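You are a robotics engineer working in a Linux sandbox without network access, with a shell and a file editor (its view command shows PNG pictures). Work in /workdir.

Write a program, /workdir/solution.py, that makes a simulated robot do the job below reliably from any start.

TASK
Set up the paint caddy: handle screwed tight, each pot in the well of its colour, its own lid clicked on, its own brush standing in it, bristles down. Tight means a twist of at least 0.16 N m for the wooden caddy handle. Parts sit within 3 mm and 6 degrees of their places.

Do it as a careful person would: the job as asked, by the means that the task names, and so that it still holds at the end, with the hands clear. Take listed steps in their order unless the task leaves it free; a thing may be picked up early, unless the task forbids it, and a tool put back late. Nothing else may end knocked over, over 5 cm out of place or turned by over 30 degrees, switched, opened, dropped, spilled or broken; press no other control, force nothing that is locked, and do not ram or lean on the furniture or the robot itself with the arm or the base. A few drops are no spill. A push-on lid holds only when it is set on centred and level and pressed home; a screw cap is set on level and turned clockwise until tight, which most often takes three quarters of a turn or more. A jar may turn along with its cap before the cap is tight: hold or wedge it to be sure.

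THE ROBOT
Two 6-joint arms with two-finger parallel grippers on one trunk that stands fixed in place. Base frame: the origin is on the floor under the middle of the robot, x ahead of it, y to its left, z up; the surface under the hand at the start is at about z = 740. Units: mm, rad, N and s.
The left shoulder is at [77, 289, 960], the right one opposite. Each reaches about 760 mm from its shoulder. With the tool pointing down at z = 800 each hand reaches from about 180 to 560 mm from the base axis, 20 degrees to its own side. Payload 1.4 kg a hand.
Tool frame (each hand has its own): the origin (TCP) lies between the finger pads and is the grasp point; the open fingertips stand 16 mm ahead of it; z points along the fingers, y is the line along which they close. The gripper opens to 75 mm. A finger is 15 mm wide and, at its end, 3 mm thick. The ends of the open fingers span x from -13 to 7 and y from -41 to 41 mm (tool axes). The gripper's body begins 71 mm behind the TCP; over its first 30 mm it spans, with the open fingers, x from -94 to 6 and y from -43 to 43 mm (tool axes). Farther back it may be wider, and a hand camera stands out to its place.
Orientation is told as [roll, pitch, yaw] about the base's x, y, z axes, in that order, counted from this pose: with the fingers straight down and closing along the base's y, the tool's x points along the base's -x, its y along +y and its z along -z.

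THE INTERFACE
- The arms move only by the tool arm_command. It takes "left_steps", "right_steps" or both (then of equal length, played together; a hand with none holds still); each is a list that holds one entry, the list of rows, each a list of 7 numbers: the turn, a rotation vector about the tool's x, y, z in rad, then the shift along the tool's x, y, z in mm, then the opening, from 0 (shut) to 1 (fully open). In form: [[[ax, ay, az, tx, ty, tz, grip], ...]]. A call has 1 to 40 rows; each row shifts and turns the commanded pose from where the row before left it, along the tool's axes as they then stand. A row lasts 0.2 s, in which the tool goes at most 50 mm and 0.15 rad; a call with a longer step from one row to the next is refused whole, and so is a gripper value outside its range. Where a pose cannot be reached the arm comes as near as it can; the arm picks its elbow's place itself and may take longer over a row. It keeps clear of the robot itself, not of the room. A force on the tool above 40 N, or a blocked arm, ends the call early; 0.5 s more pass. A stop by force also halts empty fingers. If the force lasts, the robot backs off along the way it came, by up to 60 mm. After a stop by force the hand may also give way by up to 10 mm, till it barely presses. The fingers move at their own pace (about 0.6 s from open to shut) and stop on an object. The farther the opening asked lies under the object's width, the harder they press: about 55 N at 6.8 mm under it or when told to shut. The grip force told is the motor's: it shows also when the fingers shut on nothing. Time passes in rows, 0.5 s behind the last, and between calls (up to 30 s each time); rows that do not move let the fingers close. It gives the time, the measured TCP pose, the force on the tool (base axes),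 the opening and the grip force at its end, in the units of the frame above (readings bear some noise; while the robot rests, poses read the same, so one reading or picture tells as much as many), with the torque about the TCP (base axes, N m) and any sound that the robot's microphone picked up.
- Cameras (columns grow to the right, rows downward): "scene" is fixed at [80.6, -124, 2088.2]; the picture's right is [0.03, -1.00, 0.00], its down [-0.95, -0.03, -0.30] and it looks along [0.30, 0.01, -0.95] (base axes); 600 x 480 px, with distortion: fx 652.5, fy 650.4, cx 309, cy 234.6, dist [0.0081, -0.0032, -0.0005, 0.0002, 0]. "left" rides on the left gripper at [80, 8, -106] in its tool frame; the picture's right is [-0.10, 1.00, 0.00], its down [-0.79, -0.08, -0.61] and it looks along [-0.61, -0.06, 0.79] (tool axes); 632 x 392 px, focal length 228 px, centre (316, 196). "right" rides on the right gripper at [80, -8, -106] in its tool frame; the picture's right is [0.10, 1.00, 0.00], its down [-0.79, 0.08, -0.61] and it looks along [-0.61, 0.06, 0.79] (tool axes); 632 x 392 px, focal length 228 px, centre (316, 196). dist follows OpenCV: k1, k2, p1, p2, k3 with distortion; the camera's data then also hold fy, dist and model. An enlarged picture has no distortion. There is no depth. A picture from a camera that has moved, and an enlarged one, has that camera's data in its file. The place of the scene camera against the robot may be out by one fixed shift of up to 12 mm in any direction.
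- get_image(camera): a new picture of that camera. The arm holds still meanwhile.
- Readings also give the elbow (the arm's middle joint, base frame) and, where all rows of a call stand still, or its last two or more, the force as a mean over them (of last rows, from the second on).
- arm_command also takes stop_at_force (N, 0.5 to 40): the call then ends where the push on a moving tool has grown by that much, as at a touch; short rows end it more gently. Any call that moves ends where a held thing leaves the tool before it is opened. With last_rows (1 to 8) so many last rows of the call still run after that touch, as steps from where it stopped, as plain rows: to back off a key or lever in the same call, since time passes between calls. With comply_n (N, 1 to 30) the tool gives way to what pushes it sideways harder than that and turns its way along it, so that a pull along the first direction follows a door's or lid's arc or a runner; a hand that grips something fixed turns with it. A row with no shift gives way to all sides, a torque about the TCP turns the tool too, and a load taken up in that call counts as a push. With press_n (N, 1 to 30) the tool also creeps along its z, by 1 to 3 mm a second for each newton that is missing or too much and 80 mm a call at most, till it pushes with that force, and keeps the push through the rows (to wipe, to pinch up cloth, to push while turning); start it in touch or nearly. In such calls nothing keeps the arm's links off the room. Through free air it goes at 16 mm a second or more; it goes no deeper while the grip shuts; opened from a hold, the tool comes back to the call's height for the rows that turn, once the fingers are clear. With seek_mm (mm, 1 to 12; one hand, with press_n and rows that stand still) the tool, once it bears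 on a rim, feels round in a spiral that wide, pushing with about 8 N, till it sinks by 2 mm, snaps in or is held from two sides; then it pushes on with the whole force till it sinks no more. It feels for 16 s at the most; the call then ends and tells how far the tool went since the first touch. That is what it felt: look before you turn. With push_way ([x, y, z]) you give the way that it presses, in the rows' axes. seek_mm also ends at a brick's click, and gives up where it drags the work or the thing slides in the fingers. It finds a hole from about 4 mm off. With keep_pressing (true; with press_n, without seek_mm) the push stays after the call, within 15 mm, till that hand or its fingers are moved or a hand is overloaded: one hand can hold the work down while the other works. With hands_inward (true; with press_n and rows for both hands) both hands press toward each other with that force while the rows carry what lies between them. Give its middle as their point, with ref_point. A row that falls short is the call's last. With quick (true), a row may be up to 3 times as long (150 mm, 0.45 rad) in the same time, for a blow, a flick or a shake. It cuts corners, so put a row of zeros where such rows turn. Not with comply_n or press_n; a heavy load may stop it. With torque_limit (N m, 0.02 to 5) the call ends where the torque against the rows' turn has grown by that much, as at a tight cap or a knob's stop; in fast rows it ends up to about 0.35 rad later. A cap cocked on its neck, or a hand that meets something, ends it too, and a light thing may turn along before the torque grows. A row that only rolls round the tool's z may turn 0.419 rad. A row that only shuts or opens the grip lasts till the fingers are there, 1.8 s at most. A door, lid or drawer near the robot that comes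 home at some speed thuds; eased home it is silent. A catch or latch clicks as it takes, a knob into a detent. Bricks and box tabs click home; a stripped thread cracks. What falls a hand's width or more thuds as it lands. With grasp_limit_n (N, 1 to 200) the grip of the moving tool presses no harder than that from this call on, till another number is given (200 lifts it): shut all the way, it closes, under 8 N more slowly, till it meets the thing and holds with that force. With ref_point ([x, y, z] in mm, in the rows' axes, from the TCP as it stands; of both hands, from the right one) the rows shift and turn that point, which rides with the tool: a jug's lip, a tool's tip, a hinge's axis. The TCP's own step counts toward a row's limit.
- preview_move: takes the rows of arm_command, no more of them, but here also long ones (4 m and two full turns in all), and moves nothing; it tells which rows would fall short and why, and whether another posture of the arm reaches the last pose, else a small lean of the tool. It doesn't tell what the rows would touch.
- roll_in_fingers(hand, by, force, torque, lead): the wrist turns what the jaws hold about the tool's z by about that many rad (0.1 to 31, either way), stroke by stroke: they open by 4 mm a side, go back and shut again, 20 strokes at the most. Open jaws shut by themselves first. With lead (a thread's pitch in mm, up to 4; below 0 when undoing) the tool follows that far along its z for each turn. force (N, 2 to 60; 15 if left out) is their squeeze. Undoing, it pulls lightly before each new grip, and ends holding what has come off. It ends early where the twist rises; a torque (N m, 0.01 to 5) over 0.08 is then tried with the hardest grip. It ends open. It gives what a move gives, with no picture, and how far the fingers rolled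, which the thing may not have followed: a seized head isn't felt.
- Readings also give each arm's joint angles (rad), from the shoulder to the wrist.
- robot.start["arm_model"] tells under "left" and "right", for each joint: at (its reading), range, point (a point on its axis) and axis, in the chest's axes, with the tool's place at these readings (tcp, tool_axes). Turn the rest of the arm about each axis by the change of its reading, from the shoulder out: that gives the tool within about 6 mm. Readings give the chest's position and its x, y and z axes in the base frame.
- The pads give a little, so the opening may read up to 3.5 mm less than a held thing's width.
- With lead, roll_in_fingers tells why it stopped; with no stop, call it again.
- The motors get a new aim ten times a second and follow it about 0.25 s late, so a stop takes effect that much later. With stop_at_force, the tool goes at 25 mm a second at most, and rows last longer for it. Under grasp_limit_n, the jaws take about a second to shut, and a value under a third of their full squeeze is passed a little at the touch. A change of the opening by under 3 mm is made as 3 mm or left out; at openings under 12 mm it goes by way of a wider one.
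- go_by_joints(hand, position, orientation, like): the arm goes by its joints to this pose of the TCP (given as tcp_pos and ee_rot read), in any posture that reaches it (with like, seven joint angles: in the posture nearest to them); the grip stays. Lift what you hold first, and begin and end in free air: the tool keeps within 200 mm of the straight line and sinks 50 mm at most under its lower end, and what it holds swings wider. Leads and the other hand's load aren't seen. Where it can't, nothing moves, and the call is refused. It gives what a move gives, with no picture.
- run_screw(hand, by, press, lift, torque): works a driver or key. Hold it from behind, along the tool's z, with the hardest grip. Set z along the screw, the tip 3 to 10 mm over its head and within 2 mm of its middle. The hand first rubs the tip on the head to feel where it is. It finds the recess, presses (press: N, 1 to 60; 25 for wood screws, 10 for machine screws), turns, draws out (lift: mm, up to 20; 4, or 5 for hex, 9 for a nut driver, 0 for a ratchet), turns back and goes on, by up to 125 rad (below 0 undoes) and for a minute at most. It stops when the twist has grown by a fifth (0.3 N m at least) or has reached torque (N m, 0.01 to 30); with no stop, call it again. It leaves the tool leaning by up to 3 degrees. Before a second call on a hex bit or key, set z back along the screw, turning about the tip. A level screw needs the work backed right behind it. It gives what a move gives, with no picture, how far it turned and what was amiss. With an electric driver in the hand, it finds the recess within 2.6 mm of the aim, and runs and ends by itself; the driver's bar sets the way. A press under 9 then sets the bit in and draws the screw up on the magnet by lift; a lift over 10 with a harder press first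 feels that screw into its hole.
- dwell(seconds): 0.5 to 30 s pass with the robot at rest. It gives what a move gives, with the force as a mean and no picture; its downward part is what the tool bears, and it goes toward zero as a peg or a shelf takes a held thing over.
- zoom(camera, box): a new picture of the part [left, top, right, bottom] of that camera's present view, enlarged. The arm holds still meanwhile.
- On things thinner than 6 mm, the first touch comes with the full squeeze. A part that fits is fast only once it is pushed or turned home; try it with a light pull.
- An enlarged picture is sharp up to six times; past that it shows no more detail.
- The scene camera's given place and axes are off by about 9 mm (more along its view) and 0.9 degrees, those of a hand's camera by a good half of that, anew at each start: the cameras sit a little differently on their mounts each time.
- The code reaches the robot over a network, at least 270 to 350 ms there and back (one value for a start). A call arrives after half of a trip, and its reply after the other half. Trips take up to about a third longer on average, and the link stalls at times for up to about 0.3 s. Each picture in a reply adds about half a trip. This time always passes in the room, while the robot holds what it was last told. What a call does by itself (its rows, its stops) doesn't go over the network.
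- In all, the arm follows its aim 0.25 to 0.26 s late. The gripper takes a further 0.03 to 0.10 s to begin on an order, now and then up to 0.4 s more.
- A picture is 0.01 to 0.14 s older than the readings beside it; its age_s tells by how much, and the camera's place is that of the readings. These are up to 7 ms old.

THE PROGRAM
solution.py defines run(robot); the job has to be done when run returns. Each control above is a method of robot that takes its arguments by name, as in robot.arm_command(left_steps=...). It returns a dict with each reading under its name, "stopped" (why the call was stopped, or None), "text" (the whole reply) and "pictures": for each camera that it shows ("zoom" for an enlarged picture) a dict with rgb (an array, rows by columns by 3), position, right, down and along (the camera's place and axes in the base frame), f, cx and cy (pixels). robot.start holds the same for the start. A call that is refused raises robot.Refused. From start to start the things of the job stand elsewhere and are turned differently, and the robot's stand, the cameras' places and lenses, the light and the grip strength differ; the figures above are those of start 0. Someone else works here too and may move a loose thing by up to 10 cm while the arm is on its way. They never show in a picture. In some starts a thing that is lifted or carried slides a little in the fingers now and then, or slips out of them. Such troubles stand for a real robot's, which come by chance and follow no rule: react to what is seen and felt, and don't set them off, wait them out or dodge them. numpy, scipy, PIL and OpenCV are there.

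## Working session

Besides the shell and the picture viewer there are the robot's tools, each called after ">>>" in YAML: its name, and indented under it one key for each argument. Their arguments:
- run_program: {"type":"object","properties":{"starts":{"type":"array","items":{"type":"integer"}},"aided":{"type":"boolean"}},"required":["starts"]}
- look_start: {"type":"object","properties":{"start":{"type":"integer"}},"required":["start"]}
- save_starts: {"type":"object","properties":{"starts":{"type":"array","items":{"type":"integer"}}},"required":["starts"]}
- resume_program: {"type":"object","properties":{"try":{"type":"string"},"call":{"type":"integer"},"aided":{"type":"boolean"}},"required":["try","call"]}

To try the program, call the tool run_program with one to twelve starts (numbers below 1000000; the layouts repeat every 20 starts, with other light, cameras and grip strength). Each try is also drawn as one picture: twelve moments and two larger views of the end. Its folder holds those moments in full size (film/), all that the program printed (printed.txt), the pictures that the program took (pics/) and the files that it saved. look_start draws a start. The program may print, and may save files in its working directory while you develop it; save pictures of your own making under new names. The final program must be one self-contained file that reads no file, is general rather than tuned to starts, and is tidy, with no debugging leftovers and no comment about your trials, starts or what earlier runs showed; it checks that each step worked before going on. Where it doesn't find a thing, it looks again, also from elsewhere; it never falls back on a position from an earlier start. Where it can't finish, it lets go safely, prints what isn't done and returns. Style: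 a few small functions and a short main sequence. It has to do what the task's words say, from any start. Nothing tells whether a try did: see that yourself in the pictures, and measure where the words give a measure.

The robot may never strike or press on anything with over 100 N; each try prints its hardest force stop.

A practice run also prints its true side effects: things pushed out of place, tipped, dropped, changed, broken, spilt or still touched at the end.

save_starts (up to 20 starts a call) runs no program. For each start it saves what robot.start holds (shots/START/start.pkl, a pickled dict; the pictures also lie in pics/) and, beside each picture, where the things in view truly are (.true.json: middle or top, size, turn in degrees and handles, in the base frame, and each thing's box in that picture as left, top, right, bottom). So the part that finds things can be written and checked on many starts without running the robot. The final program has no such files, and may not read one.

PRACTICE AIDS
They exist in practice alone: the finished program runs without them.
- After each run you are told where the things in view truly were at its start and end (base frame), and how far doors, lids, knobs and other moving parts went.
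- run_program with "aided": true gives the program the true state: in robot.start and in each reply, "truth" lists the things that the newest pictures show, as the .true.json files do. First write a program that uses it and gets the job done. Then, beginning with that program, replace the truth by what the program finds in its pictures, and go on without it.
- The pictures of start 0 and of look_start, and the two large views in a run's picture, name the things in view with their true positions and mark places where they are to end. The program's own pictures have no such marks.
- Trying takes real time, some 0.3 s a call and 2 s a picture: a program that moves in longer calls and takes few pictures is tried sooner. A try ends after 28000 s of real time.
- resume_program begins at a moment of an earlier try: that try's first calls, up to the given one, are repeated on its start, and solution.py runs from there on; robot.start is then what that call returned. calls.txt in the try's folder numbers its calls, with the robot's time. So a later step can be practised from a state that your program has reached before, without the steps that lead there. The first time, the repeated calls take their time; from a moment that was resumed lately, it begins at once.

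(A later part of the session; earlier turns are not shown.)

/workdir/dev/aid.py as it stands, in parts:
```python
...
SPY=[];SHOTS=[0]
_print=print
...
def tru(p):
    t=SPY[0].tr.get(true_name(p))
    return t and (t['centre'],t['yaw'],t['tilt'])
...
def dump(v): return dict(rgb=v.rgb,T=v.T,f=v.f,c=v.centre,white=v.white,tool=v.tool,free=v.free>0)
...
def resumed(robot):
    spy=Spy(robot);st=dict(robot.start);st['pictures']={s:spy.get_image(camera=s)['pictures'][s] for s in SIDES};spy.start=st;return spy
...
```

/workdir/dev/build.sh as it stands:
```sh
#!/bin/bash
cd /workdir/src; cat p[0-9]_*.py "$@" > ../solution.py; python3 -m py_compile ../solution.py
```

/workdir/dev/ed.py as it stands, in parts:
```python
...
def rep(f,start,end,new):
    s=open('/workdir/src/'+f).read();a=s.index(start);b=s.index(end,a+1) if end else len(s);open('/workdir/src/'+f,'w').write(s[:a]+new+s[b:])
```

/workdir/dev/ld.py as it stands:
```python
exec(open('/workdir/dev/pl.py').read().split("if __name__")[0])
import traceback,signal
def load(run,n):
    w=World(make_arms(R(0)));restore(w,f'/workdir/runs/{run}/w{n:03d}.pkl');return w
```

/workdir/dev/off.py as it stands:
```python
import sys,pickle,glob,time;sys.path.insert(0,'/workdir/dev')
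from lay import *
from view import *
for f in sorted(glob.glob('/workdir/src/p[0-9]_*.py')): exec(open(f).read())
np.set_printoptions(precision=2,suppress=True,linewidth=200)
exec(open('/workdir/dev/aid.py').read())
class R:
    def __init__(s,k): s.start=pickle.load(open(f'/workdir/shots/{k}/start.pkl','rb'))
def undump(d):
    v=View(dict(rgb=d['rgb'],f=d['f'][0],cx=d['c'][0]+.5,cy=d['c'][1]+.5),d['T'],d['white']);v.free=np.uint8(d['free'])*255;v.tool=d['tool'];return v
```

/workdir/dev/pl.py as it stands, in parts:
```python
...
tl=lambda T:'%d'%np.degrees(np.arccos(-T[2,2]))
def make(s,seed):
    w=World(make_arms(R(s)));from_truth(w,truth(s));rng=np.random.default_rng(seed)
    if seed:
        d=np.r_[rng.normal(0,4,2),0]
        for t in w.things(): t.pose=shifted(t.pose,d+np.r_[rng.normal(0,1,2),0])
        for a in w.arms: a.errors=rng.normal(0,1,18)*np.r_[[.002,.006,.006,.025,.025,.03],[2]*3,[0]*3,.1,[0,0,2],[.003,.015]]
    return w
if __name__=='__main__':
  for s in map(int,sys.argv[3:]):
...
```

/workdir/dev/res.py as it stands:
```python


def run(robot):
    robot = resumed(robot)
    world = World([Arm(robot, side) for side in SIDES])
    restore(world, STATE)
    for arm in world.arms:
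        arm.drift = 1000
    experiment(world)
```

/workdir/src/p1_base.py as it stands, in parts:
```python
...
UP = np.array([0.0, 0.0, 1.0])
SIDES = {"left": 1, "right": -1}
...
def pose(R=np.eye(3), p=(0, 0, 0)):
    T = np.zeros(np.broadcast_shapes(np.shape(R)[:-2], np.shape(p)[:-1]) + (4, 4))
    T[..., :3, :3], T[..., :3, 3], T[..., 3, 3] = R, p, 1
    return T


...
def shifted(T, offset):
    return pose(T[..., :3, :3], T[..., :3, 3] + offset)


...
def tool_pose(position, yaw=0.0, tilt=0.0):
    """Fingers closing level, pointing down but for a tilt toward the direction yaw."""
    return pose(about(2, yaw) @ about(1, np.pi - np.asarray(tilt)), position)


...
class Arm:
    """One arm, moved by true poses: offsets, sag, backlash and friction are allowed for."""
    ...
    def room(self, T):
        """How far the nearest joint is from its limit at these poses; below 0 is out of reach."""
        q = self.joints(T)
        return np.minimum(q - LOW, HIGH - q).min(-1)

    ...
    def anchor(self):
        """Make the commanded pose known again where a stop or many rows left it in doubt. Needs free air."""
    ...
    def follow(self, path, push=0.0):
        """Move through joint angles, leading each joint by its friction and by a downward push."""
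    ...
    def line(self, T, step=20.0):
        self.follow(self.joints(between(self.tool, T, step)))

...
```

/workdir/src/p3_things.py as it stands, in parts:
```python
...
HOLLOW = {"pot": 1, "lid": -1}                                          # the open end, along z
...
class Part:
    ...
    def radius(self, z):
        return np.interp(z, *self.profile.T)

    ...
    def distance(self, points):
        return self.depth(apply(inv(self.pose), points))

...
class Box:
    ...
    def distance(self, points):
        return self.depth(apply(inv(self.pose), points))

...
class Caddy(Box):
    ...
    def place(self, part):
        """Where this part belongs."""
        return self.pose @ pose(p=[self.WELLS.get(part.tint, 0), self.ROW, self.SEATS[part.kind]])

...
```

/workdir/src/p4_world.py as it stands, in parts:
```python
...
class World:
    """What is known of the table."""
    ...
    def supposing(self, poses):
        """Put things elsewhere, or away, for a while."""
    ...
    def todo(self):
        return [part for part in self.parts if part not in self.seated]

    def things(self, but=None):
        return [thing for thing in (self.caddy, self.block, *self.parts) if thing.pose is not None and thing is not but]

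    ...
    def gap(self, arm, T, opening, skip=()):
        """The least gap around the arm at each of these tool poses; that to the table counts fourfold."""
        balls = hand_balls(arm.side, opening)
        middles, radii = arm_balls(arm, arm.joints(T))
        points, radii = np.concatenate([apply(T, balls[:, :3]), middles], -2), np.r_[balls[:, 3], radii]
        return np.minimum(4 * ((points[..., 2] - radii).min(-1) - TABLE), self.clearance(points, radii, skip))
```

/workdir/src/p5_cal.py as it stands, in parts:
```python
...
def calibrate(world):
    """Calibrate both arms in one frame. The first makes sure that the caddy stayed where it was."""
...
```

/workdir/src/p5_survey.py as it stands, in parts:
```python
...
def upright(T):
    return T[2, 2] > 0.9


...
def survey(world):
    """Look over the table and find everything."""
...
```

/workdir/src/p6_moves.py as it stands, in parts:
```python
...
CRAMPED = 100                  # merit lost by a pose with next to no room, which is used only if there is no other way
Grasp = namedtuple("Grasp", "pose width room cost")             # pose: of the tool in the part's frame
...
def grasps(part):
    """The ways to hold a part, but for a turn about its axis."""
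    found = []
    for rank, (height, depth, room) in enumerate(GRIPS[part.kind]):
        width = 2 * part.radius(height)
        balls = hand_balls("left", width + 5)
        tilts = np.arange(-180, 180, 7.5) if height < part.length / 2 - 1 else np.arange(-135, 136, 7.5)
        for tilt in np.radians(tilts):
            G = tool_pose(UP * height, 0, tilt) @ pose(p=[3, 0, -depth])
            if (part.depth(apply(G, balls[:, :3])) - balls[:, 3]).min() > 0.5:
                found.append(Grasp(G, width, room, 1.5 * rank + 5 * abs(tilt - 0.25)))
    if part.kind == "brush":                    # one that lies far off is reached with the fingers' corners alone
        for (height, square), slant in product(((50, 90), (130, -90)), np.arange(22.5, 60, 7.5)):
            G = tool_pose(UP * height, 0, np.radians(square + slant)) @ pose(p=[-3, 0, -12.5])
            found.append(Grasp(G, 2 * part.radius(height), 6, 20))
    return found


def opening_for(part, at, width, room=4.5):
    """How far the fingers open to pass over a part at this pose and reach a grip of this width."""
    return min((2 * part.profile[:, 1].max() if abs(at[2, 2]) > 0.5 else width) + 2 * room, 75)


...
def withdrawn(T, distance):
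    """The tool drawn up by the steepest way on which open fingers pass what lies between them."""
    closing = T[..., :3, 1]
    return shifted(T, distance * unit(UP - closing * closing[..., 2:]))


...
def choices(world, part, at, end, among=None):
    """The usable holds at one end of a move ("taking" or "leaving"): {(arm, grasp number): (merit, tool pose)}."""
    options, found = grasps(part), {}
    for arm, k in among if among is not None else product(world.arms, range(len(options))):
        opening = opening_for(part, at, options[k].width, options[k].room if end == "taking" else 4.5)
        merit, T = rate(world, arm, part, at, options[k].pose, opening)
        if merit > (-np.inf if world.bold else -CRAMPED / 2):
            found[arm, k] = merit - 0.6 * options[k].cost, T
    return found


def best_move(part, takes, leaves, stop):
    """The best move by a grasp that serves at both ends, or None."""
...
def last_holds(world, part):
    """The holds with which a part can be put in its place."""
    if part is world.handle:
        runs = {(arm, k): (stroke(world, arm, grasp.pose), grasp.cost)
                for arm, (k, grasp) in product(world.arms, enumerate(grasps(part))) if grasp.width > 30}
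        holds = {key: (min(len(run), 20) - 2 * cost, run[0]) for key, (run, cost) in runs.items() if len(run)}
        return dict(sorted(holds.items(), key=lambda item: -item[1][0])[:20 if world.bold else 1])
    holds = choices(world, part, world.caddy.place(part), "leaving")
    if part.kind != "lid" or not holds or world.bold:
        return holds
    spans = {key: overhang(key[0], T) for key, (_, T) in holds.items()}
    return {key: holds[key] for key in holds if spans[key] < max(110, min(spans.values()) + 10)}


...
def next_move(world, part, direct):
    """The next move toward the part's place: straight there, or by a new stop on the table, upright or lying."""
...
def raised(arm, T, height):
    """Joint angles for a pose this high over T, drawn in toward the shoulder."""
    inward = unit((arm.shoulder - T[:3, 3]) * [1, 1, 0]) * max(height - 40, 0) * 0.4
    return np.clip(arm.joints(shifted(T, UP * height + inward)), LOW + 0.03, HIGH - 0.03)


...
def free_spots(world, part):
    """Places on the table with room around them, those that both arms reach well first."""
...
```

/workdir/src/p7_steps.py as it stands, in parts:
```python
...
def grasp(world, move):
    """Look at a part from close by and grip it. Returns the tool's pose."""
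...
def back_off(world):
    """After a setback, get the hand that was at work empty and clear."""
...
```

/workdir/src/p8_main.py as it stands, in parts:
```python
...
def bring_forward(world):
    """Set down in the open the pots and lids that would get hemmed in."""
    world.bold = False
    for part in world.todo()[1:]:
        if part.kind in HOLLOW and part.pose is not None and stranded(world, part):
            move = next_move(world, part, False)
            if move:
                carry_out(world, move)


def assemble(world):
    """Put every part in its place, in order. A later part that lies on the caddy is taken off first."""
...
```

```bash
cd /workdir; cat > dev/mv.py <<'E'
exec(open('/workdir/dev/pl.py').read().split("if __name__")[0])
if len(sys.argv)>2 and sys.argv[2].endswith('.py'): exec(open(sys.argv[2]).read())
tot=[0,0]
for s in eval(sys.argv[1]):
    w=make(s,0);o=[];t0=time.time();touched=set();rng=np.random.default_rng(s);n=[0,0,0]
    def do(m):
        p=m.part;n[2]+=1
        tag=p.tint[0]+p.kind[0].upper()+('' if m.stop is None else '^' if upright(m.stop) else '_')
        if p not in touched and p.kind in HOLLOW:
            touched.add(p);bad=k=0;prng=np.random.default_rng(100*s+w.pots.index(p) if p in w.pots else 100*s+10+w.lids.index(p))
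            while k<16:
                a=prng.uniform(0,7);T=shifted(p.pose,prng.uniform(40,100)*np.r_[np.cos(a),np.sin(a),0])
                if T[0,3]>700 or min(t.distance(T[:3,3]+UP*10) for t in w.things(p))<36: continue
                k+=1
                if T[0,3]<470: continue
                b=w.bold;w.bold=True
                with w.supposing({p:T}):
                    ok=len(choices(w,p,T,'taking'))
                    if not ok:
                        with w.supposing({q:None for q in w.things(p) if q.kind in HOLLOW and (q not in w.seated or q.kind=='pot' and w.lids[w.pots.index(q)] not in w.seated)}): ok=len(choices(w,p,T,'taking'))
                w.bold=b;bad+=not ok
            n[0]+=bad;n[1]+=k
            if bad: tag+='[%d @%d,%d]'%(bad,*p.pose[:2,3])
        o.append(tag)
        if p in w.seated: w.seated.remove(p)
        if m.stop is None: w.seated.append(p);p.pose=w.caddy.place(p)
        else: p.pose=m.stop
    carry_out=lambda w,m:do(m)
    w.parts=w.parts[:9]
    try: bring_forward(w);assemble(w)
    except Trouble as e: o.append('FAIL '+str(e))
    tot[0]+=n[0];tot[1]+=n[1]
    _print(s,w.caddy.pose[:2,3].round(),n,*o,round(time.time()-t0),flush=True)
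_print(tot)
E
cd /tmp; export OMP_NUM_THREADS=1 OPENBLAS_NUM_THREADS=1; (python3 /workdir/dev/mv.py 'range(0,10)' > /tmp/mv0.txt 2>&1 & python3 /workdir/dev/mv.py 'range(10,20)' > /tmp/mv1.txt 2>&1; wait); cat /tmp/mv0.txt /tmp/mv1.txt
```

```text
Still running in the background as job /tmp/bash_jobs.1000/8f5270de96fc (pid 21624).
```

```bash
cat /tmp/mv0.txt /tmp/mv1.txt
```

```text
0 [535. -65.] [23, 128, 12] bL^[11 @635,14] bH^ bH rP yP[8 @611,162] gP bP rL^[4 @668,-171] rL yL gL bL 86
1 [441.   6.] [11, 128, 11] bH_ bH^ bH rP[2 @553,100] yP gP[2 @587,-15] bP rL yL gL[7 @545,-286] bL 97
2 [472.  36.] [14, 128, 10] bH^ bH rP yP gP[1 @653,279] bP[3 @612,116] rL yL gL bL[10 @598,-60] 88
3 [493.  29.] [10, 128, 10] bH^ bH rP yP[5 @579,453] gP bP[5 @586,273] rL yL gL bL 64
4 [480.   0.] [7, 128, 10] bH^ bH rP yP gP bP rL yL[7 @612,154] gL bL 56
5 [471.  58.] [20, 128, 11] bH^ bH rP yP[7 @597,525] gP[1 @541,395] bP rL[8 @633,-154] yL gL^ gL bL[4 @624,167] 88
6 [ 667. -200.] [7, 128, 13] bH^ bH rP yP^ yP gP^[5 @608,334] gP bP rL^[2 @674,129] rL yL gL bL 109
7 [459. -57.] [10, 128, 11] bH_ bH^ bH rP yP[2 @531,334] gP[6 @575,46] bP[1 @616,-66] rL[1 @589,-208] yL gL bL 70
8 [ 560. -290.] [5, 128, 12] bH^ bH rP yP gP^[5 @637,220] gP bP^ bP rL yL gL bL 89
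9 [485.  33.] [8, 128, 12] bH_ bH^ bH rP yP gP[2 @659,25] bP[4 @598,411] rL yL[2 @572,270] gL bL^ bL 76
[115, 1280]
10 [463. 111.] [18, 128, 11] bH^ bH rP yP[1 @682,419] gP bP[4 @587,85] rL^[8 @596,-32] rL yL gL bL[5 @597,297] 82
11 [450.  32.] [18, 128, 11] bH^ bH rP yP gP[5 @585,75] bP[5 @559,331] rL^[8 @604,-76] rL yL gL bL 78
12 [530.   0.] [10, 128, 11] bP^[6 @634,16] bH^ bH rP[1 @512,400] yP gP[3 @639,170] bP rL yL gL bL 77
13 [527.  79.] [1, 128, 10] bH^ bH rP yP gP[1 @654,372] bP rL yL gL bL 49
14 [430. 250.] [15, 128, 10] bH^ bH rP yP[4 @574,389] gP[4 @590,672] bP rL[7 @587,276] yL gL bL 69
15 [430. 150.] [9, 128, 10] bH^ bH rP yP gP bP[2 @528,169] rL yL gL[7 @532,34] bL 66
16 [495.  94.] [27, 128, 11] bL^[14 @619,31] bH^ bH rP yP gP[4 @571,333] bP rL[9 @611,239] yL gL bL 81
17 [482.  53.] [7, 128, 10] bH^ bH rP yP[4 @575,305] gP[3 @631,79] bP rL yL gL bL 73
18 [471.  99.] [10, 128, 10] bH^ bH rP yP gP[3 @554,393] bP rL yL gL bL[7 @573,226] 63
19 [478.  46.] [5, 128, 11] bH_ bH^ bH rP yP[5 @597,394] gP bP rL yL gL bL 55
[120, 1280]
```

```bash
cd /tmp; cat > /tmp/t.py <<'E'
exec(open('/workdir/dev/pl.py').read().split("if __name__")[0])
for seed in (0,1,2,3):
    w=make(0,seed);p=w.lids[3];p.pose=shifted(p.pose,[14,-51,0]);w.spots.append(p.pose[:3,3])
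    for w.bold in (False,True):
        c=choices(w,p,p.pose,'taking')
        _print(seed,w.bold,p.pose[:3,3],[(a.side,k,round(m),tl(T),round(float(a.room(T)),2),round(float(w.gap(a,T,70,[p])),1)) for (a,k),(m,T) in c.items()], bool(next_move(w,p,False)))
    with w.supposing({w.caddy:shifted(w.caddy.pose,[-200,0,0])}):
        c=choices(w,p,p.pose,'taking')
        _print(' no caddy',[(a.side,k,round(m),tl(T),round(float(a.room(T)),2),round(float(w.gap(a,T,70,[p])),1)) for (a,k),(m,T) in c.items()])
E
python3 /tmp/t.py; sed -n 110,175p /workdir/src/p3_things.py
```

```text
0 False [649. -37. 740.] [('right', 60, 3, '37', 0.15, 2.5), ('right', 97, 5, '37', 0.15, 5.3)] True
0 True [649. -37. 740.] [('right', 60, 3, '37', 0.15, 2.5), ('right', 97, 5, '37', 0.15, 5.3)] True
 no caddy [('left', 98, -91, '45', 0.05, 16.2), ('right', 60, 7, '37', 0.15, 7.0), ('right', 61, 10, '45', 0.52, 5.3), ('right', 97, 11, '37', 0.15, 18.2), ('right', 98, 16, '45', 0.53, 16.2)]
1 False [651.7 -32.7 740. ] [] False
1 True [651.7 -32.7 740. ] [] False
 no caddy [('right', 61, 10, '45', 0.47, 5.3), ('right', 98, 16, '45', 0.48, 16.2)]
2 False [650.1 -38.7 740. ] [('right', 60, 2, '37', 0.14, 2.5), ('right', 97, 4, '37', 0.15, 5.3)] True
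2 True [650.1 -38.7 740. ] [('right', 60, 2, '37', 0.14, 2.5), ('right', 97, 4, '37', 0.15, 5.3)] True
 no caddy [('right', 60, 7, '37', 0.14, 7.0), ('right', 61, 10, '45', 0.52, 5.3), ('right', 97, 11, '37', 0.15, 18.2), ('right', 98, 16, '45', 0.52, 16.2)]
3 False [657.7 -47.7 740. ] [] False
3 True [657.7 -47.7 740. ] [] False
 no caddy [('right', 61, 10, '45', 0.48, 5.3), ('right', 98, 16, '45', 0.49, 16.2)]
                         for t in np.arange(5 - half[k], half[k] - 4, 4)]
        return (np.array([self.tint] * len(rows)), *(np.array(column) for column in zip(*rows)))


def ellipse(x, y, a, b, n):
    t = np.linspace(0, 2 * np.pi, n, endpoint=False)
    return np.c_[x + a * np.cos(t), y + b * np.sin(t), 0 * t], unit(np.c_[b * np.cos(t), a * np.sin(t), 0 * t])


class Caddy(Box):
    HALF, HEIGHT, ROW = np.array([175.6, 45.7]), 32.0, 6.05
    WELLS = dict(zip(COLOURS, (-137.0, -62.0, 62.0, 137.0)))
    SEATS = {"handle": 0.0, "pot": -24.0, "lid": 28.0, "brush": -21.0}
    kind, tint, name = "caddy", "pale", "caddy"

    def place(self, part):
        """Where this part belongs."""
        return self.pose @ pose(p=[self.WELLS.get(part.tint, 0), self.ROW, self.SEATS[part.kind]])

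    def bears(self, part):
        """Whether a part is known to reach over its top."""
        return part.pose is not None and (abs(part.hull(inv(self.pose) @ part.pose)[:, :2]) < self.HALF).all(1).any()

    def outline(self, eye):
        parts = []
        for colour, x in self.WELLS.items():
            points, normals = ellipse(x, self.ROW, 26.45, 26.45, 32)
            parts += [("pale", points, -normals), (colour, *ellipse(x, -33.35, 19.65, 8.95, 20))]
        for sign in (1, -1):
            for axis, n in ((0, 10), (1, 40)):
                points, normals = np.zeros((2, n, 3))
                points[:, axis], normals[:, axis] = sign * self.HALF[axis], sign
                points[:, 1 - axis] = np.linspace(-1, 1, n) * (self.HALF[1 - axis] - 9)
                parts.append(("pale", points, normals))
        tints = np.concatenate([[tint] * len(points) for tint, points, _ in parts])
        points, normals = (np.vstack([part[k] for part in parts]) for k in (1, 2))
        return tints, points, np.cross(normals, UP), normals

    def search(self, view, middle, span, yaws, scales=(1,)):
        """The pose near middle at which the caddy's top best matches the view, seen from above."""
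        cell, half = 4.0, 48
        xs, ys = (middle[k] + np.arange(-span[k] - cell * half, span[k] + cell * half + 1, cell) for k in (0, 1))
        u = view.pixels(np.stack(np.meshgrid(xs, ys, [TABLE + self.HEIGHT]), -1)[:, :, 0])
        code = {"pale": (1, 0, 0), "red": (0, 1, 0), "green": (0, -1, 0), "yellow": (0, 0, 1), "blue": (0, 0, -1)}
        plan = sum(sample(view.map(tint) & view.free, u)[..., None] * np.float32(c) for tint, c in code.items())
        plan = cv2.GaussianBlur(plan, (0, 0), 1)
        grid = np.stack(np.meshgrid(*[np.arange(-half, half + 1) * cell] * 2), -1)
        best = (-np.inf, None)
        for yaw in yaws:
            for scale in scales:
                local = grid @ about(2, yaw)[:2, :2] / scale
                stencil = np.zeros(grid.shape[:2] + (3,), np.float32)
                stencil[(abs(local) < self.HALF + 12).all(-1), 0] = -1
                stencil[(abs(local) < self.HALF).all(-1), 0] = 1
                for colour, x in self.WELLS.items():
                    stencil[norm(local - [x, self.ROW], axis=-1) < 26, 0] = -1
                    stencil[norm((local - [x, -33]) / [20, 9], axis=-1) < 1] = 5 * np.array(code[colour])
                _, score, _, (i, j) = cv2.minMaxLoc(cv2.matchTemplate(plan, stencil, cv2.TM_CCORR) / scale ** 2)
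                if score > best[0]:
                    best = score, pose(about(2, yaw), [xs[i + half], ys[j + half], TABLE + self.HEIGHT])
        return best[1]


def levelled(T):
    """The pose nearest to T in which the caddy stands on the table."""
    return pose(about(2, np.arctan2(T[1, 0], T[0, 0])), [T[0, 3], T[1, 3], TABLE + Caddy.HEIGHT])
```

```bash
cd /workdir; cat > dev/mv2.py <<'E'
exec(open('/workdir/dev/pl.py').read().split("if __name__")[0])
cases=[]
for s in eval(sys.argv[1]):
    w=make(s,0);touched=set()
    def do(m):
        p=m.part
        if p not in touched and p.kind in HOLLOW:
            touched.add(p);k=0;prng=np.random.default_rng(100*s+w.pots.index(p) if p in w.pots else 100*s+10+w.lids.index(p))
            while k<16:
                a=prng.uniform(0,7);T=shifted(p.pose,prng.uniform(40,100)*np.r_[np.cos(a),np.sin(a),0])
                if T[0,3]>700 or min(t.distance(T[:3,3]+UP*10) for t in w.things(p))<36: continue
                k+=1
                if T[0,3]<470: continue
                cases.append((s,p.name,{t.name:(T if t is p else t.pose) for t in w.things()},[q.name for q in w.seated]))
        if p in w.seated: w.seated.remove(p)
        if m.stop is None: w.seated.append(p);p.pose=w.caddy.place(p)
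        else: p.pose=m.stop
    carry_out=lambda w,m:do(m)
    w.parts=w.parts[:9]
    bring_forward(w);assemble(w)
def build(c):
    w=make(c[0],0);by={t.name:t for t in w.things()}
    for k,T in c[2].items(): by[k].pose=T
    w.seated=[by[k] for k in c[3]];p=by[c[1]];w.spots.append(p.pose[:3,3]);w.bold=True
    return w,p
bad=[]
for c in cases:
    w,p=build(c)
    if choices(w,p,p.pose,'taking'): continue
    with w.supposing({q:None for q in w.things(p) if q.kind in HOLLOW and (q not in w.seated or q.kind=='pot' and w.lids[w.pots.index(q)] not in w.seated)}):
        if choices(w,p,p.pose,'taking'): continue
    with w.supposing({q:None for q in w.parts if q is not p}): a=len(choices(w,p,p.pose,'taking'))
    with w.supposing({q:None for q in w.things(p) if q is not w.caddy}|{w.caddy:shifted(w.caddy.pose,[-900,0,0])}): b=len(choices(w,p,p.pose,'taking'))
    _print(c[0],c[1],p.pose[:2,3].round(),len(c[3]),'dist',round(min(norm((p.pose[:3,3]-x.shoulder)[:2]) for x in w.arms)),'empty caddy',a,'alone',b,flush=True);bad.append(c)
pickle.dump(bad,open('/tmp/bad%s.pkl'%sys.argv[2],'wb'));_print(len(bad),len(cases))
E
cd /tmp; export OMP_NUM_THREADS=1 OPENBLAS_NUM_THREADS=1; (python3 /workdir/dev/mv2.py 'range(0,10)' 0 > /tmp/mv0.txt 2>&1 & python3 /workdir/dev/mv2.py 'range(10,20)' 1 > /tmp/mv1.txt 2>&1; wait); cat /tmp/mv0.txt /tmp/mv1.txt | tail -5
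```

```text
Still running in the background as job /tmp/bash_jobs.1000/89228dea78a0 (pid 21760).
```

```bash
cat /tmp/mv0.txt /tmp/mv1.txt | tr -s ' ' | sed 's/empty caddy/e/; s/alone/a/; s/dist/d/' | paste - - - | cut -c1-200
```

```text
0 blue lid [681. -18.] 0 d 682 e 0 a 0	0 blue lid [691. 50.] 0 d 678 e 0 a 1	0 blue lid [690. -20.] 0 d 689 e 0 a 0
0 blue lid [693. -25.] 0 d 691 e 0 a 0	0 blue lid [696. 53.] 0 d 682 e 0 a 0	0 blue lid [678. -76.] 0 d 658 e 0 a 2
0 blue lid [661. -39.] 0 d 656 e 0 a 2	0 blue lid [663. -49.] 0 d 653 e 0 a 2	0 blue lid [677. -60.] 0 d 662 e 0 a 2
0 red lid [ 694. -122.] 5 d 658 e 0 a 2	0 red lid [ 700. -126.] 5 d 663 e 0 a 2	0 red lid [ 681. -112.] 5 d 649 e 0 a 2
6 red lid [699. 37.] 5 d 691 e 0 a 0	13 646	10 red lid [694. -18.] 5 d 694 e 0 a 0
10 red lid [692. -4.] 5 d 697 e 0 a 0	10 red lid [677. 15.] 5 d 680 e 0 a 0	14 green pot [652. 743.] 3 d 739 e 0 a 0
14 green pot [679. 689.] 3 d 731 e 0 a 0	14 green pot [638. 746.] 3 d 730 e 0 a 0	16 blue lid [690. -31.] 0 d 685 e 0 a 0
16 blue lid [678. 7.] 0 d 685 e 0 a 0	8 471	
```

```bash
cd /workdir; cp -r src src_old8; cat dev/ed.py; python3 - <<'E'
exec(open('/workdir/dev/ed.py').read())
f='/workdir/src/p6_moves.py'
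s=open(f).read()
old=s[s.index('    if part.kind == "brush":                    # one that lies'):s.index('def opening_for')]
new='''    return found + corner_grasps(part)


def corner_grasps(part):
    """Holds with the fingers' corners alone, for a part that is too far off for any other."""
    if part.kind == "brush":
        return [Grasp(tool_pose(UP * height, 0, np.radians(square + slant)) @ pose(p=[-3, 0, -12.5]),
                      2 * part.radius(height), 6, CRAMPED)
                for (height, square), slant in product(((50, 90), (130, -90)), np.arange(22.5, 60, 7.5))]
    return [Grasp(tool_pose([-short, 0, part.length - 6], 0, np.radians(tilt)) @ pose(p=[7, 0, -16.5]),
                  2 * np.sqrt(part.radius(10) ** 2 - short ** 2), 7, CRAMPED + 2 * short)
            for short, tilt in product((2, 9), np.arange(30, 61, 5)) if part.kind in HOLLOW]


'''
s=s.replace(old,new)
s=s.replace('''        if merit > (-np.inf if world.bold else -CRAMPED / 2):
            found[arm, k] = merit - 0.6 * options[k].cost, T
''','''        merit -= 0.6 * options[k].cost
        if merit > (-np.inf if world.bold else -CRAMPED / 2):
            found[arm, k] = merit, T
''')
s=s.replace('''    holds = choices(world, part, world.caddy.place(part), "leaving")
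''','''    firm = [k for k, grasp in enumerate(grasps(part)) if grasp.cost < CRAMPED]
    holds = choices(world, part, world.caddy.place(part), "leaving", product(world.arms, firm))
''')
open(f,'w').write(s)
f='/workdir/src/p8_main.py'
s=open(f).read()
s=s.replace('''    world.bold = False
    for part in world.todo()[1:]:
''','''    for world.bold, part in product((False, True), world.todo()[1:]):
''')
open(f,'w').write(s)
E
cat > /tmp/t.py <<'E'
exec(open('/workdir/dev/pl.py').read().split("if __name__")[0])
def build(c,seed):
    w=make(c[0],seed);by={t.name:t for t in w.things()}
    for k,T in c[2].items(): by[k].pose=T
    w.seated=[by[k] for k in c[3]];p=by[c[1]];w.spots.append(p.pose[:3,3]);w.bold=True
    return w,p
for seed in (0,1,2,3,4,5):
    w=make(0,seed);p=w.lids[3];p.pose=shifted(p.pose,[14,-51,0]);w.spots.append(p.pose[:3,3]);w.bold=True
    c=choices(w,p,p.pose,'taking');m=next_move(w,p,False)
    _print(seed,p.pose[:3,3],[(a.side[0],k,round(m),tl(T)) for (a,k),(m,T) in c.items()], m and (m.grasp.cost,m.stop[:3,3]))
for c in pickle.load(open('/tmp/bad0.pkl','rb'))+pickle.load(open('/tmp/bad1.pkl','rb')):
    w,p=build(c,0);c2=choices(w,p,p.pose,'taking');m=next_move(w,p,False)
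    _print(c[0],c[1],p.pose[:2,3].round(),len(c[3]),len(c2),m and (m.grasp.cost,tl(m.take),m.stop[:3,3]))
E
cd /tmp; python3 /tmp/t.py
```

```text
def sub(f,a,b):
    s=open('/workdir/src/'+f).read();assert s.count(a)==1,(f,a,s.count(a));open('/workdir/src/'+f,'w').write(s.replace(a,b))
def rep(f,start,end,new):
    s=open('/workdir/src/'+f).read();a=s.index(start);b=s.index(end,a+1) if end else len(s);open('/workdir/src/'+f,'w').write(s[:a]+new+s[b:])
0 [649. -37. 740.] [('r', 60, 3, '37'), ('r', 97, 5, '37'), ('r', 160, -150, '35'), ('r', 161, -155, '40'), ('r', 167, -56, '35'), ('r', 168, -163, '40'), ('r', 170, -170, '50')] (np.float64(5.022492347489369), array([410., -40., 740.]))
1 [651.7 -32.7 740. ] [('r', 161, -155, '40'), ('r', 167, -59, '35'), ('r', 168, -163, '40')] (118, array([410., -40., 740.]))
2 [650.1 -38.7 740. ] [('r', 60, 2, '37'), ('r', 97, 4, '37'), ('r', 160, -151, '35'), ('r', 161, -155, '40'), ('r', 167, -56, '35'), ('r', 168, -163, '40'), ('r', 170, -169, '50')] (np.float64(5.022492347489369), array([410., -40., 740.]))
3 [657.7 -47.7 740. ] [('r', 161, -155, '40'), ('r', 167, -58, '35'), ('r', 168, -164, '40')] (118, array([410., -40., 740.]))
4 [646.8 -37.8 740. ] [('r', 60, 4, '37'), ('r', 97, 6, '37'), ('r', 160, -48, '35'), ('r', 161, -155, '40'), ('r', 163, -161, '50'), ('r', 167, -56, '35'), ('r', 168, -163, '40'), ('r', 170, -170, '50')] (np.float64(5.022492347489369), array([410., -40., 740.]))
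5 [645.7 -42.9 740. ] [('r', 60, 5, '37'), ('r', 97, 7, '37'), ('r', 160, -47, '35'), ('r', 161, -155, '40'), ('r', 163, -59, '50'), ('r', 167, -54, '35'), ('r', 168, -163, '40'), ('r', 170, -167, '50')] (np.float64(5.022492347489369), array([410., -40., 740.]))
0 blue lid [681. -18.] 0 0 None
0 blue lid [691.  50.] 0 4 (104, '50', array([410., -40., 740.]))
0 blue lid [690. -20.] 0 0 None
0 blue lid [693. -25.] 0 0 None
0 blue lid [696.  53.] 0 4 (104, '50', array([410., -40., 740.]))
0 blue lid [678. -76.] 0 3 (104, '40', array([410., -40., 740.]))
0 blue lid [661. -39.] 0 3 (104, '40', array([410., -40., 740.]))
0 blue lid [663. -49.] 0 5 (104, '40', array([410., -40., 740.]))
0 blue lid [677. -60.] 0 3 (104, '40', array([410., -40., 740.]))
0 red lid [ 694. -122.] 5 2 (118, '50', array([330.,  40., 740.]))
0 red lid [ 700. -126.] 5 2 (104, '50', array([330.,  40., 740.]))
0 red lid [ 681. -112.] 5 3 (104, '50', array([330.,  40., 740.]))
6 red lid [699.  37.] 5 3 (104, '50', array([330., -80., 740.]))
10 red lid [694. -18.] 5 4 (104, '50', array([350.,   0., 740.]))
10 red lid [692.  -4.] 5 4 (104, '50', array([350.,   0., 740.]))
10 red lid [677.  15.] 5 6 (104, '50', array([350.,   0., 740.]))
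14 green pot [652. 743.] 3 1 (118, '59', array([290.,  60., 740.]))
14 green pot [679. 689.] 3 2 (104, '59', array([290.,  60., 740.]))
14 green pot [638. 746.] 3 2 (104, '59', array([290.,  60., 740.]))
16 blue lid [690. -31.] 0 4 (104, '50', array([290., -20., 740.]))
16 blue lid [678.   7.] 0 4 (104, '50', array([290., -20., 740.]))
```

```bash
cd /workdir; grep -n zoom runs/053_start180/calls.txt | head -5; cat > /tmp/x.py <<'E'


_run = run


def run(robot):
    class R:
        pass
    spy = resumed(robot)
    SPY.clear()
    world = World([Arm(spy, side) for side in SIDES])
    SPY.append(spy)
    for arm in world.arms:
        arm.drift = 1000
    arm = world.arms[1]
    arm.anchor()
    arm.line(withdrawn(arm.tool, 150), 6)
    calibrate(world)
    survey(world)
    bring_forward(world)
    _print("brought forward", world.lids[3].pose[:3, 3])
    # corner grips on purpose
    full = grasps
    for part, short in ((world.lids[0], 9), (world.lids[1], 2), (world.pots[1], 9), (world.pots[2], 2), (world.lids[2], 9)):
        globals()["grasps"] = lambda p: [g for g in corner_grasps(p) if g.cost == CRAMPED + 2 * short and g.pose[2, 2] > -0.7]
        world.bold = True
        takes = choices(world, part, part.pose, "taking")
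        for spot in free_spots(world, part):
            move = best_move(part, takes, choices(world, part, pose(p=spot), "leaving"), pose(p=spot))
            if move:
                try:
                    carry_out(world, move)
                    _print(part.name, short, "ok", spot, tru(part))
                except Trouble as e:
                    _print(part.name, short, e)
                    back_off(world)
                break
        else:
            _print(part.name, "no move")
E
dev/build.sh ../dev/aid.py ../dev/res.py /tmp/x.py; sed -n 1,60p src/p5_cal.py
```

```text
101:101 273.2 s zoom
151:151 404.3 s zoom
153:153 406.8 s zoom
158:158 416.6 s zoom
160:160 423.4 s zoom


# ---------------------------------------------------------------- looking and calibrating

def look(arm, points=None):
    """A view from the hand's camera, enlarged on these points if any are given."""
    if points is None:
        picture = arm.robot.get_image(camera=arm.side)["pictures"][arm.side]
    else:
        u = arm.lens.pixels(apply(inv(arm.tool @ arm.eye), points))
        size = np.array(arm.lens.free.shape[::-1])
        low, high = np.clip(u.min(0), 0, size), np.clip(u.max(0), 0, size)
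        half = (size - 0.01) * np.clip(((high - low) / size).max(), 0.2, 1) / 2
        middle = np.clip((low + high) / 2, half, size - half)
        box = np.r_[middle - half, middle + half].tolist()
        picture = arm.robot.zoom(camera=arm.side, box=box)["pictures"]["zoom"]
    q = inverse(arm.side, camera_pose(picture) @ inv(arm.mount)) + arm.slack
    view = View(picture, arm.at(q) @ arm.eye, None if points is None else arm.white)
    view.q, view.tool, arm.white = q, arm.at(q), view.white
    view.free[view.cover([apply(view.tool, h) for h in hand_hulls(arm.width)], arm.doubt * view.f[0] / 130)] = 0
    return view


def fan(arm):
    """Poses high over the arm's half of the table, from which its camera sweeps it."""
    s = SIDES[arm.side]
    stops = ((270, 480, -0.9, 0), (280, 450, 0.3, 0), (400, 520, 0.6, 0.3), (490, 400, 0, 0.5), (400, 300, 0, 0.15),
             (490, 100, -0.2, 0.5), (380, 100, -0.3, 0.15), (280, 100, -0.4, 0), (260, 150, -1.4, 0),
             (260, 130, 0.9, 0))
    return [tool_pose([x, y * s, 980], yaw * s, tilt) for x, y, yaw, tilt in stops]


def parking(arm):
    s = SIDES[arm.side]
    return tool_pose([240, 500 * s, 1040], 0.7 * s, 0.3)


def spot_caddy(world, view, anywhere):
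    """Search a view for the caddy, near its last place or anywhere, and fit it freely."""
    caddy = world.caddy
    if anywhere:
        guess = caddy.search(view, (480, view.T[1, 3]), (220, 420), np.radians(np.arange(0, 360, 8)), (0.92, 1.08))
    else:
        yaws = np.arctan2(caddy.pose[1, 0], caddy.pose[0, 0]) + np.linspace(-0.2, 0.2, 7)
        guess = caddy.search(view, caddy.pose[:3, 3], (110, 110), yaws, (0.88, 1, 1.14))
    return Fit(caddy, [view], guess, [30] * 3 + [0.1] * 3, 20)


def find_caddy(world, arm):
    for T in np.roll(fan(arm), -4, 0):
        arm.swing(T)
        view = look(arm)
        fit = spot_caddy(world, view, True)
        shot(view, 'find: %d %.2f' % (fit.count, fit.share), [fit], [(world.caddy, fit.pose)])  # DEV
        if fit.good(130, 0.75):
            world.caddy.pose = levelled(fit.pose)
            return
    if world.caddy.pose is None:
        raise Trouble("the caddy is not to be seen")
```

```bash
cd /workdir; python3 - <<'E'
s=open('/tmp/x.py').read()
s=s.replace("arm.line(withdrawn(arm.tool, 150), 6)","arm.follow(np.linspace(arm.q, raised(arm, arm.tool, 200), 12)[1:])")
open('/tmp/x.py','w').write(s)
E
dev/build.sh ../dev/aid.py ../dev/res.py /tmp/x.py
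```

```text
(no output)
```

>>> resume_program:
  try: "053_start180"
  call: 101
  aided: true

```text
start 180: the program crashed; ended at 572 s after 110 calls; force stops 0; side effects: none; picture: runs/058_start180/film.png
truly, at the start (base frame, mm): paint caddy middle [535.0, -65.0, 764.0], turned -91.0 degrees; red paint pot middle [466.0, 194.0, 771.0], turned 69.0 degrees; red chubby brush middle [428.0, -357.0, 822.0], turned -58.0 degrees; yellow paint pot middle [611.0, 162.0, 771.0], turned 90.0 degrees; yellow chubby brush middle [453.0, -396.0, 822.0], turned -58.0 degrees; green paint pot middle [498.0, 281.0, 771.0], turned -71.0 degrees; green chubby brush middle [478.0, -434.0, 822.0], turned -58.0 degrees; blue paint pot middle [375.0, 276.0, 771.0], turned 108.0 degrees; blue chubby brush middle [404.0, -318.0, 822.0], turned -58.0 degrees; wooden caddy handle middle [394.0, 52.0, 757.0], turned -2.0 degrees; red funnel lid middle [668.0, -171.0, 751.0], turned 99.0 degrees; yellow funnel lid middle [348.0, 163.0, 751.0], turned 162.0 degrees; green funnel lid middle [327.0, -100.0, 751.0], turned -168.0 degrees; blue funnel lid middle [635.0, 14.0, 751.0], turned -88.0 degrees; brush block middle [441.0, -376.0, 764.0], turned -58.0 degrees
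truly, at the end (base frame, mm): paint caddy middle [535.0, -65.0, 764.0], turned -91.0 degrees; red paint pot middle [466.0, 194.0, 771.0], turned 69.0 degrees; red chubby brush middle [428.0, -357.0, 822.0], turned -58.0 degrees; yellow paint pot middle [611.0, 162.0, 771.0], turned 90.0 degrees; yellow chubby brush middle [453.0, -396.0, 822.0], turned -58.0 degrees; green paint pot middle [498.0, 281.0, 771.0], turned -71.0 degrees; green chubby brush middle [478.0, -434.0, 822.0], turned -58.0 degrees; blue paint pot middle [375.0, 276.0, 771.0], turned 108.0 degrees; blue chubby brush middle [404.0, -318.0, 822.0], turned -58.0 degrees; wooden caddy handle middle [394.0, 52.0, 757.0], turned -2.0 degrees; red funnel lid middle [668.0, -171.0, 751.0], turned 99.0 degrees; yellow funnel lid middle [348.0, 163.0, 751.0], turned 162.0 degrees; green funnel lid middle [327.0, -100.0, 751.0], turned -168.0 degrees; blue funnel lid middle [662.0, -28.0, 751.0], turned -60.0 degrees; leaflet middle [845.0, -17.0, 873.0], turned -92.0 degrees; brush block middle [441.0, -376.0, 764.0], turned -58.0 degrees
Traceback (most recent call last):
  File "solution.py", line 1934, in run
    bring_forward(world)
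    ~~~~~~~~~~~~~^^^^^^^
  File "solution.py", line 1761, in bring_forward
    carry_out(world, move)
    ~~~~~~~~~^^^^^^^^^^^^^
  File "solution.py", line 1717, in carry_out
    take(world, move)
    ~~~~^^^^^^^^^^^^^
  File "solution.py", line 1483, in take
    part, arm, T = move.part, move.arm, grasp(world, move)
                                        ~~~~~^^^^^^^^^^^^^
  File "solution.py", line 1476, in grasp
    raise Trouble(f"the fingers missed the {part.name}")
<run_path>.Trouble: the fingers missed the blue lid
```

```bash
cd /workdir; tail -12 runs/058_start180/log.txt; ls runs/058_start180/*.jpg runs/058_start180/*.pkl | tail -6; tail -60 runs/058_start180/replies.txt | grep -E '^#|right_(tcp|width|ee|grip)'
```

```text
#102   found yellow lid [349.8 160.9 751. ] 1.0 ([348.0, 163.0, 751.0], 162.0, 0) 371 0.94 
#102   round green lid 1.7
#102   found green lid [ 327.7 -101.7  751. ] 1.0 ([327.0, -100.0, 751.0], -168.0, 0) 350 0.89 
#102   round blue lid 2.6
#102   found blue lid [650.3 -40.9 751. ] 1.0 ([649.0, -37.0, 751.0], -83.0, 0) 396 0.99 
#102   found brown handle [396.3  49.5 758. ] 0.04 ([394.0, 52.0, 757.0], -2.0, 88) 842 0.98 
#102   found brush block [ 440.2 -380.1  788. ] 1.0 ([441.0, -376.0, 764.0], -58.0, 0) 479 0.93 
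#102 ===== blue lid right tilt 35.0 stop [410. -40. 740.] BOLD
#104 see blue lid 79 0.99 [ 0.3 -3.  -0.6] [650.5 -44.  750.4] ([649.0, -37.0, 751.0], -83.0, 0)
#106 see blue lid 107 0.97 [-1.3  2.1  0.4] [649.3 -41.9 750.8] ([649.0, -37.0, 751.0], -83.0, 0)
#108 at [-0.2  0.6 -0.3] [ 0.3 -0.   0.5]
#109 width 0.0
runs/058_start180/d051_cal.jpg
runs/058_start180/d053_cal.jpg
runs/058_start180/d104_see_blue_lid.jpg
runs/058_start180/d106_see_blue_lid.jpg
runs/058_start180/views102.pkl
runs/058_start180/w102.pkl
right_tcp_pos: [626.7, -44.8, 765.0]
right_ee_rot: [0.019, -0.613, 0.438]
right_width: 69.9
right_gripper_force: 0.0
#109 arm_command {'right_steps': 2, 'grasp_limit_n': 30}
right_tcp_pos: [624.4, -45.0, 758.2]
right_ee_rot: [0.021, -0.604, 0.434]
right_width: 0.0
right_gripper_force: 26.9
#110 arm_command {'right_steps': 2}
right_tcp_pos: [624.3, -44.9, 758.0]
right_ee_rot: [0.021, -0.602, 0.433]
right_width: 69.6
right_gripper_force: 0.0
```

```bash
cd /workdir; tail -10 runs/058_start180/calls.txt; cat > /tmp/x.py <<'E'
STATE = '/workdir/runs/058_start180/w102.pkl'


def experiment(world):
    for part, short, tilt in ((world.lids[3], 0, 37), (world.lids[0], 3, 50), (world.lids[1], 3, 35), (world.pots[1], 3, 55), (world.lids[2], 6, 50), (world.pots[2], 0, 50), (world.lids[3], 3, 45), (world.lids[0], 0, 55), (world.pots[0], 6, 55)):
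        globals()["grasps"] = lambda p: [Grasp(tool_pose([-short, 0, p.length - 7], 0, np.radians(tilt + d)) @ pose(p=[7, 0, -16.5]), 2 * np.sqrt(p.radius(10) ** 2 - short ** 2), 7, 0) for d in (0, -2, 2)]
        world.bold = True
        takes = choices(world, part, part.pose, "taking")
        for spot in free_spots(world, part):
            move = best_move(part, takes, choices(world, part, pose(p=spot), "leaving"), pose(p=spot))
            if move:
                try:
                    carry_out(world, move)
                    _print(part.name, short, tilt, "ok", spot, tru(part))
                except Trouble as e:
                    _print(part.name, short, tilt, e)
                    back_off(world)
                break
        else:
            _print(part.name, "no move")
E
dev/build.sh ../dev/aid.py ../dev/res.py /tmp/x.py
```

```text
202 517.1 s go_by_joints
203 521.8 s arm_command
204 558.1 s arm_command
205 558.5 s zoom
206 560.7 s arm_command
207 561.1 s zoom
208 563.2 s arm_command
209 565.3 s arm_command
210 569.6 s arm_command
211 571.4 s arm_command
```

>>> resume_program:
  try: "058_start180"
  call: 203
  aided: true

```text
start 180: the program ran to its end; ended at 816 s after 140 calls; force stops 0; side effects: none; picture: runs/059_start180/film.png
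truly, at the start (base frame, mm): paint caddy middle [535.0, -65.0, 764.0], turned -91.0 degrees; red paint pot middle [466.0, 194.0, 771.0], turned 69.0 degrees; red chubby brush middle [428.0, -357.0, 822.0], turned -58.0 degrees; yellow paint pot middle [611.0, 162.0, 771.0], turned 90.0 degrees; yellow chubby brush middle [453.0, -396.0, 822.0], turned -58.0 degrees; green paint pot middle [498.0, 281.0, 771.0], turned -71.0 degrees; green chubby brush middle [478.0, -434.0, 822.0], turned -58.0 degrees; blue paint pot middle [375.0, 276.0, 771.0], turned 108.0 degrees; blue chubby brush middle [404.0, -318.0, 822.0], turned -58.0 degrees; wooden caddy handle middle [394.0, 52.0, 757.0], turned -2.0 degrees; red funnel lid middle [668.0, -171.0, 751.0], turned 99.0 degrees; yellow funnel lid middle [348.0, 163.0, 751.0], turned 162.0 degrees; green funnel lid middle [327.0, -100.0, 751.0], turned -168.0 degrees; blue funnel lid middle [635.0, 14.0, 751.0], turned -88.0 degrees; brush block middle [441.0, -376.0, 764.0], turned -58.0 degrees
truly, at the end (base frame, mm): paint caddy middle [535.0, -65.0, 764.0], turned -91.0 degrees; red paint pot middle [408.0, -138.0, 771.0], turned 52.0 degrees; red chubby brush middle [428.0, -357.0, 822.0], turned -58.0 degrees; yellow paint pot middle [350.0, -218.0, 771.0], turned 17.0 degrees; yellow chubby brush middle [453.0, -396.0, 822.0], turned -58.0 degrees; green paint pot middle [328.0, -16.0, 771.0], turned -101.0 degrees; green chubby brush middle [478.0, -434.0, 822.0], turned -58.0 degrees; blue paint pot middle [375.0, 276.0, 771.0], turned 108.0 degrees; blue chubby brush middle [404.0, -318.0, 822.0], turned -58.0 degrees; wooden caddy handle middle [394.0, 52.0, 757.0], turned -2.0 degrees; red funnel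 lid middle [673.0, -168.0, 751.0], turned 96.0 degrees; yellow funnel lid middle [328.0, 165.0, 751.0], turned 162.0 degrees; green funnel lid middle [311.0, -98.0, 751.0], turned -180.0 degrees; blue funnel lid middle [410.0, -32.0, 751.0], turned -71.0 degrees; brush block middle [441.0, -376.0, 764.0], turned -58.0 degrees
blue lid 0 37 ok [410. -40. 740.] ([411.0, -37.0, 751.0], -72.0, 0)
red lid 3 50 the fingers missed the red lid
yellow lid 3 35 ok [330. 160. 740.] ([328.0, 165.0, 751.0], 162.0, 0)
yellow pot 3 55 ok [ 350. -220.  740.] ([350.0, -218.0, 771.0], 17.0, 0)
green lid 6 50 ok [ 310. -100.  740.] ([311.0, -98.0, 751.0], -180.0, 0)
green pot 0 50 ok [330. -20. 740.] ([328.0, -16.0, 771.0], -101.0, 0)
blue lid 3 45 the fingers missed the blue lid
red lid no move
red pot 6 55 ok [ 410. -140.  740.] ([408.0, -138.0, 771.0], 52.0, 0)
```

```bash
cd /workdir; python3 - <<'E'
exec(open('/workdir/dev/ed.py').read())
rep('p6_moves.py','    return [Grasp(tool_pose([-short','def opening_for','''    return [Grasp(tool_pose(UP * (part.length - 7), 0, np.radians(tilt)) @ pose(p=[7, 0, -16.5]),
                  2 * part.radius(10), 7, CRAMPED) for tilt in np.arange(30, 61, 2.5) if part.kind in HOLLOW]


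''')
E
cd /tmp; python3 /tmp/t.py | cut -c1-170
```

```text
0 [649. -37. 740.] [('r', 60, 3, '37'), ('r', 97, 5, '37'), ('r', 162, -49, '37'), ('r', 163, -153, '40')] (np.float64(5.022492347489369), array([410., -40., 740.]))
1 [651.7 -32.7 740. ] [('r', 162, -51, '37'), ('r', 163, -154, '40')] (100, array([410., -40., 740.]))
2 [650.1 -38.7 740. ] [('r', 60, 2, '37'), ('r', 97, 4, '37'), ('r', 162, -49, '37'), ('r', 163, -153, '40')] (np.float64(5.022492347489369), array([410., -40., 740.]))
3 [657.7 -47.7 740. ] [('r', 162, -51, '37'), ('r', 163, -154, '40')] (100, array([410., -40., 740.]))
4 [646.8 -37.8 740. ] [('r', 60, 4, '37'), ('r', 97, 6, '37'), ('r', 161, -47, '35'), ('r', 162, -47, '37'), ('r', 163, -153, '40')] (np.float64(5.022492347489369), array
5 [645.7 -42.9 740. ] [('r', 60, 5, '37'), ('r', 97, 7, '37'), ('r', 161, -45, '35'), ('r', 162, -47, '37'), ('r', 163, -153, '40'), ('r', 167, -156, '50')] (np.float64(5
0 blue lid [681. -18.] 0 0 None
0 blue lid [691.  50.] 0 3 (100, '50', array([410., -40., 740.]))
0 blue lid [690. -20.] 0 0 None
0 blue lid [693. -25.] 0 0 None
0 blue lid [696.  53.] 0 3 (100, '50', array([410., -40., 740.]))
0 blue lid [678. -76.] 0 2 (100, '40', array([410., -40., 740.]))
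0 blue lid [661. -39.] 0 1 (100, '40', array([410., -40., 740.]))
0 blue lid [663. -49.] 0 3 (100, '37', array([410., -40., 740.]))
0 blue lid [677. -60.] 0 2 (100, '40', array([410., -40., 740.]))
0 red lid [ 694. -122.] 5 1 (100, '50', array([330.,  40., 740.]))
0 red lid [ 700. -126.] 5 1 (100, '50', array([330.,  40., 740.]))
0 red lid [ 681. -112.] 5 1 (100, '50', array([330.,  40., 740.]))
6 red lid [699.  37.] 5 2 (100, '50', array([330., -80., 740.]))
10 red lid [694. -18.] 5 2 (100, '50', array([350.,   0., 740.]))
10 red lid [692.  -4.] 5 2 (100, '50', array([350.,   0., 740.]))
10 red lid [677.  15.] 5 5 (100, '50', array([350.,   0., 740.]))
14 green pot [652. 743.] 3 0 None
14 green pot [679. 689.] 3 1 (100, '59', array([290.,  60., 740.]))
14 green pot [638. 746.] 3 1 (100, '59', array([290.,  60., 740.]))
16 blue lid [690. -31.] 0 2 (100, '50', array([290., -20., 740.]))
16 blue lid [678.   7.] 0 3 (100, '50', array([290., -20., 740.]))
```

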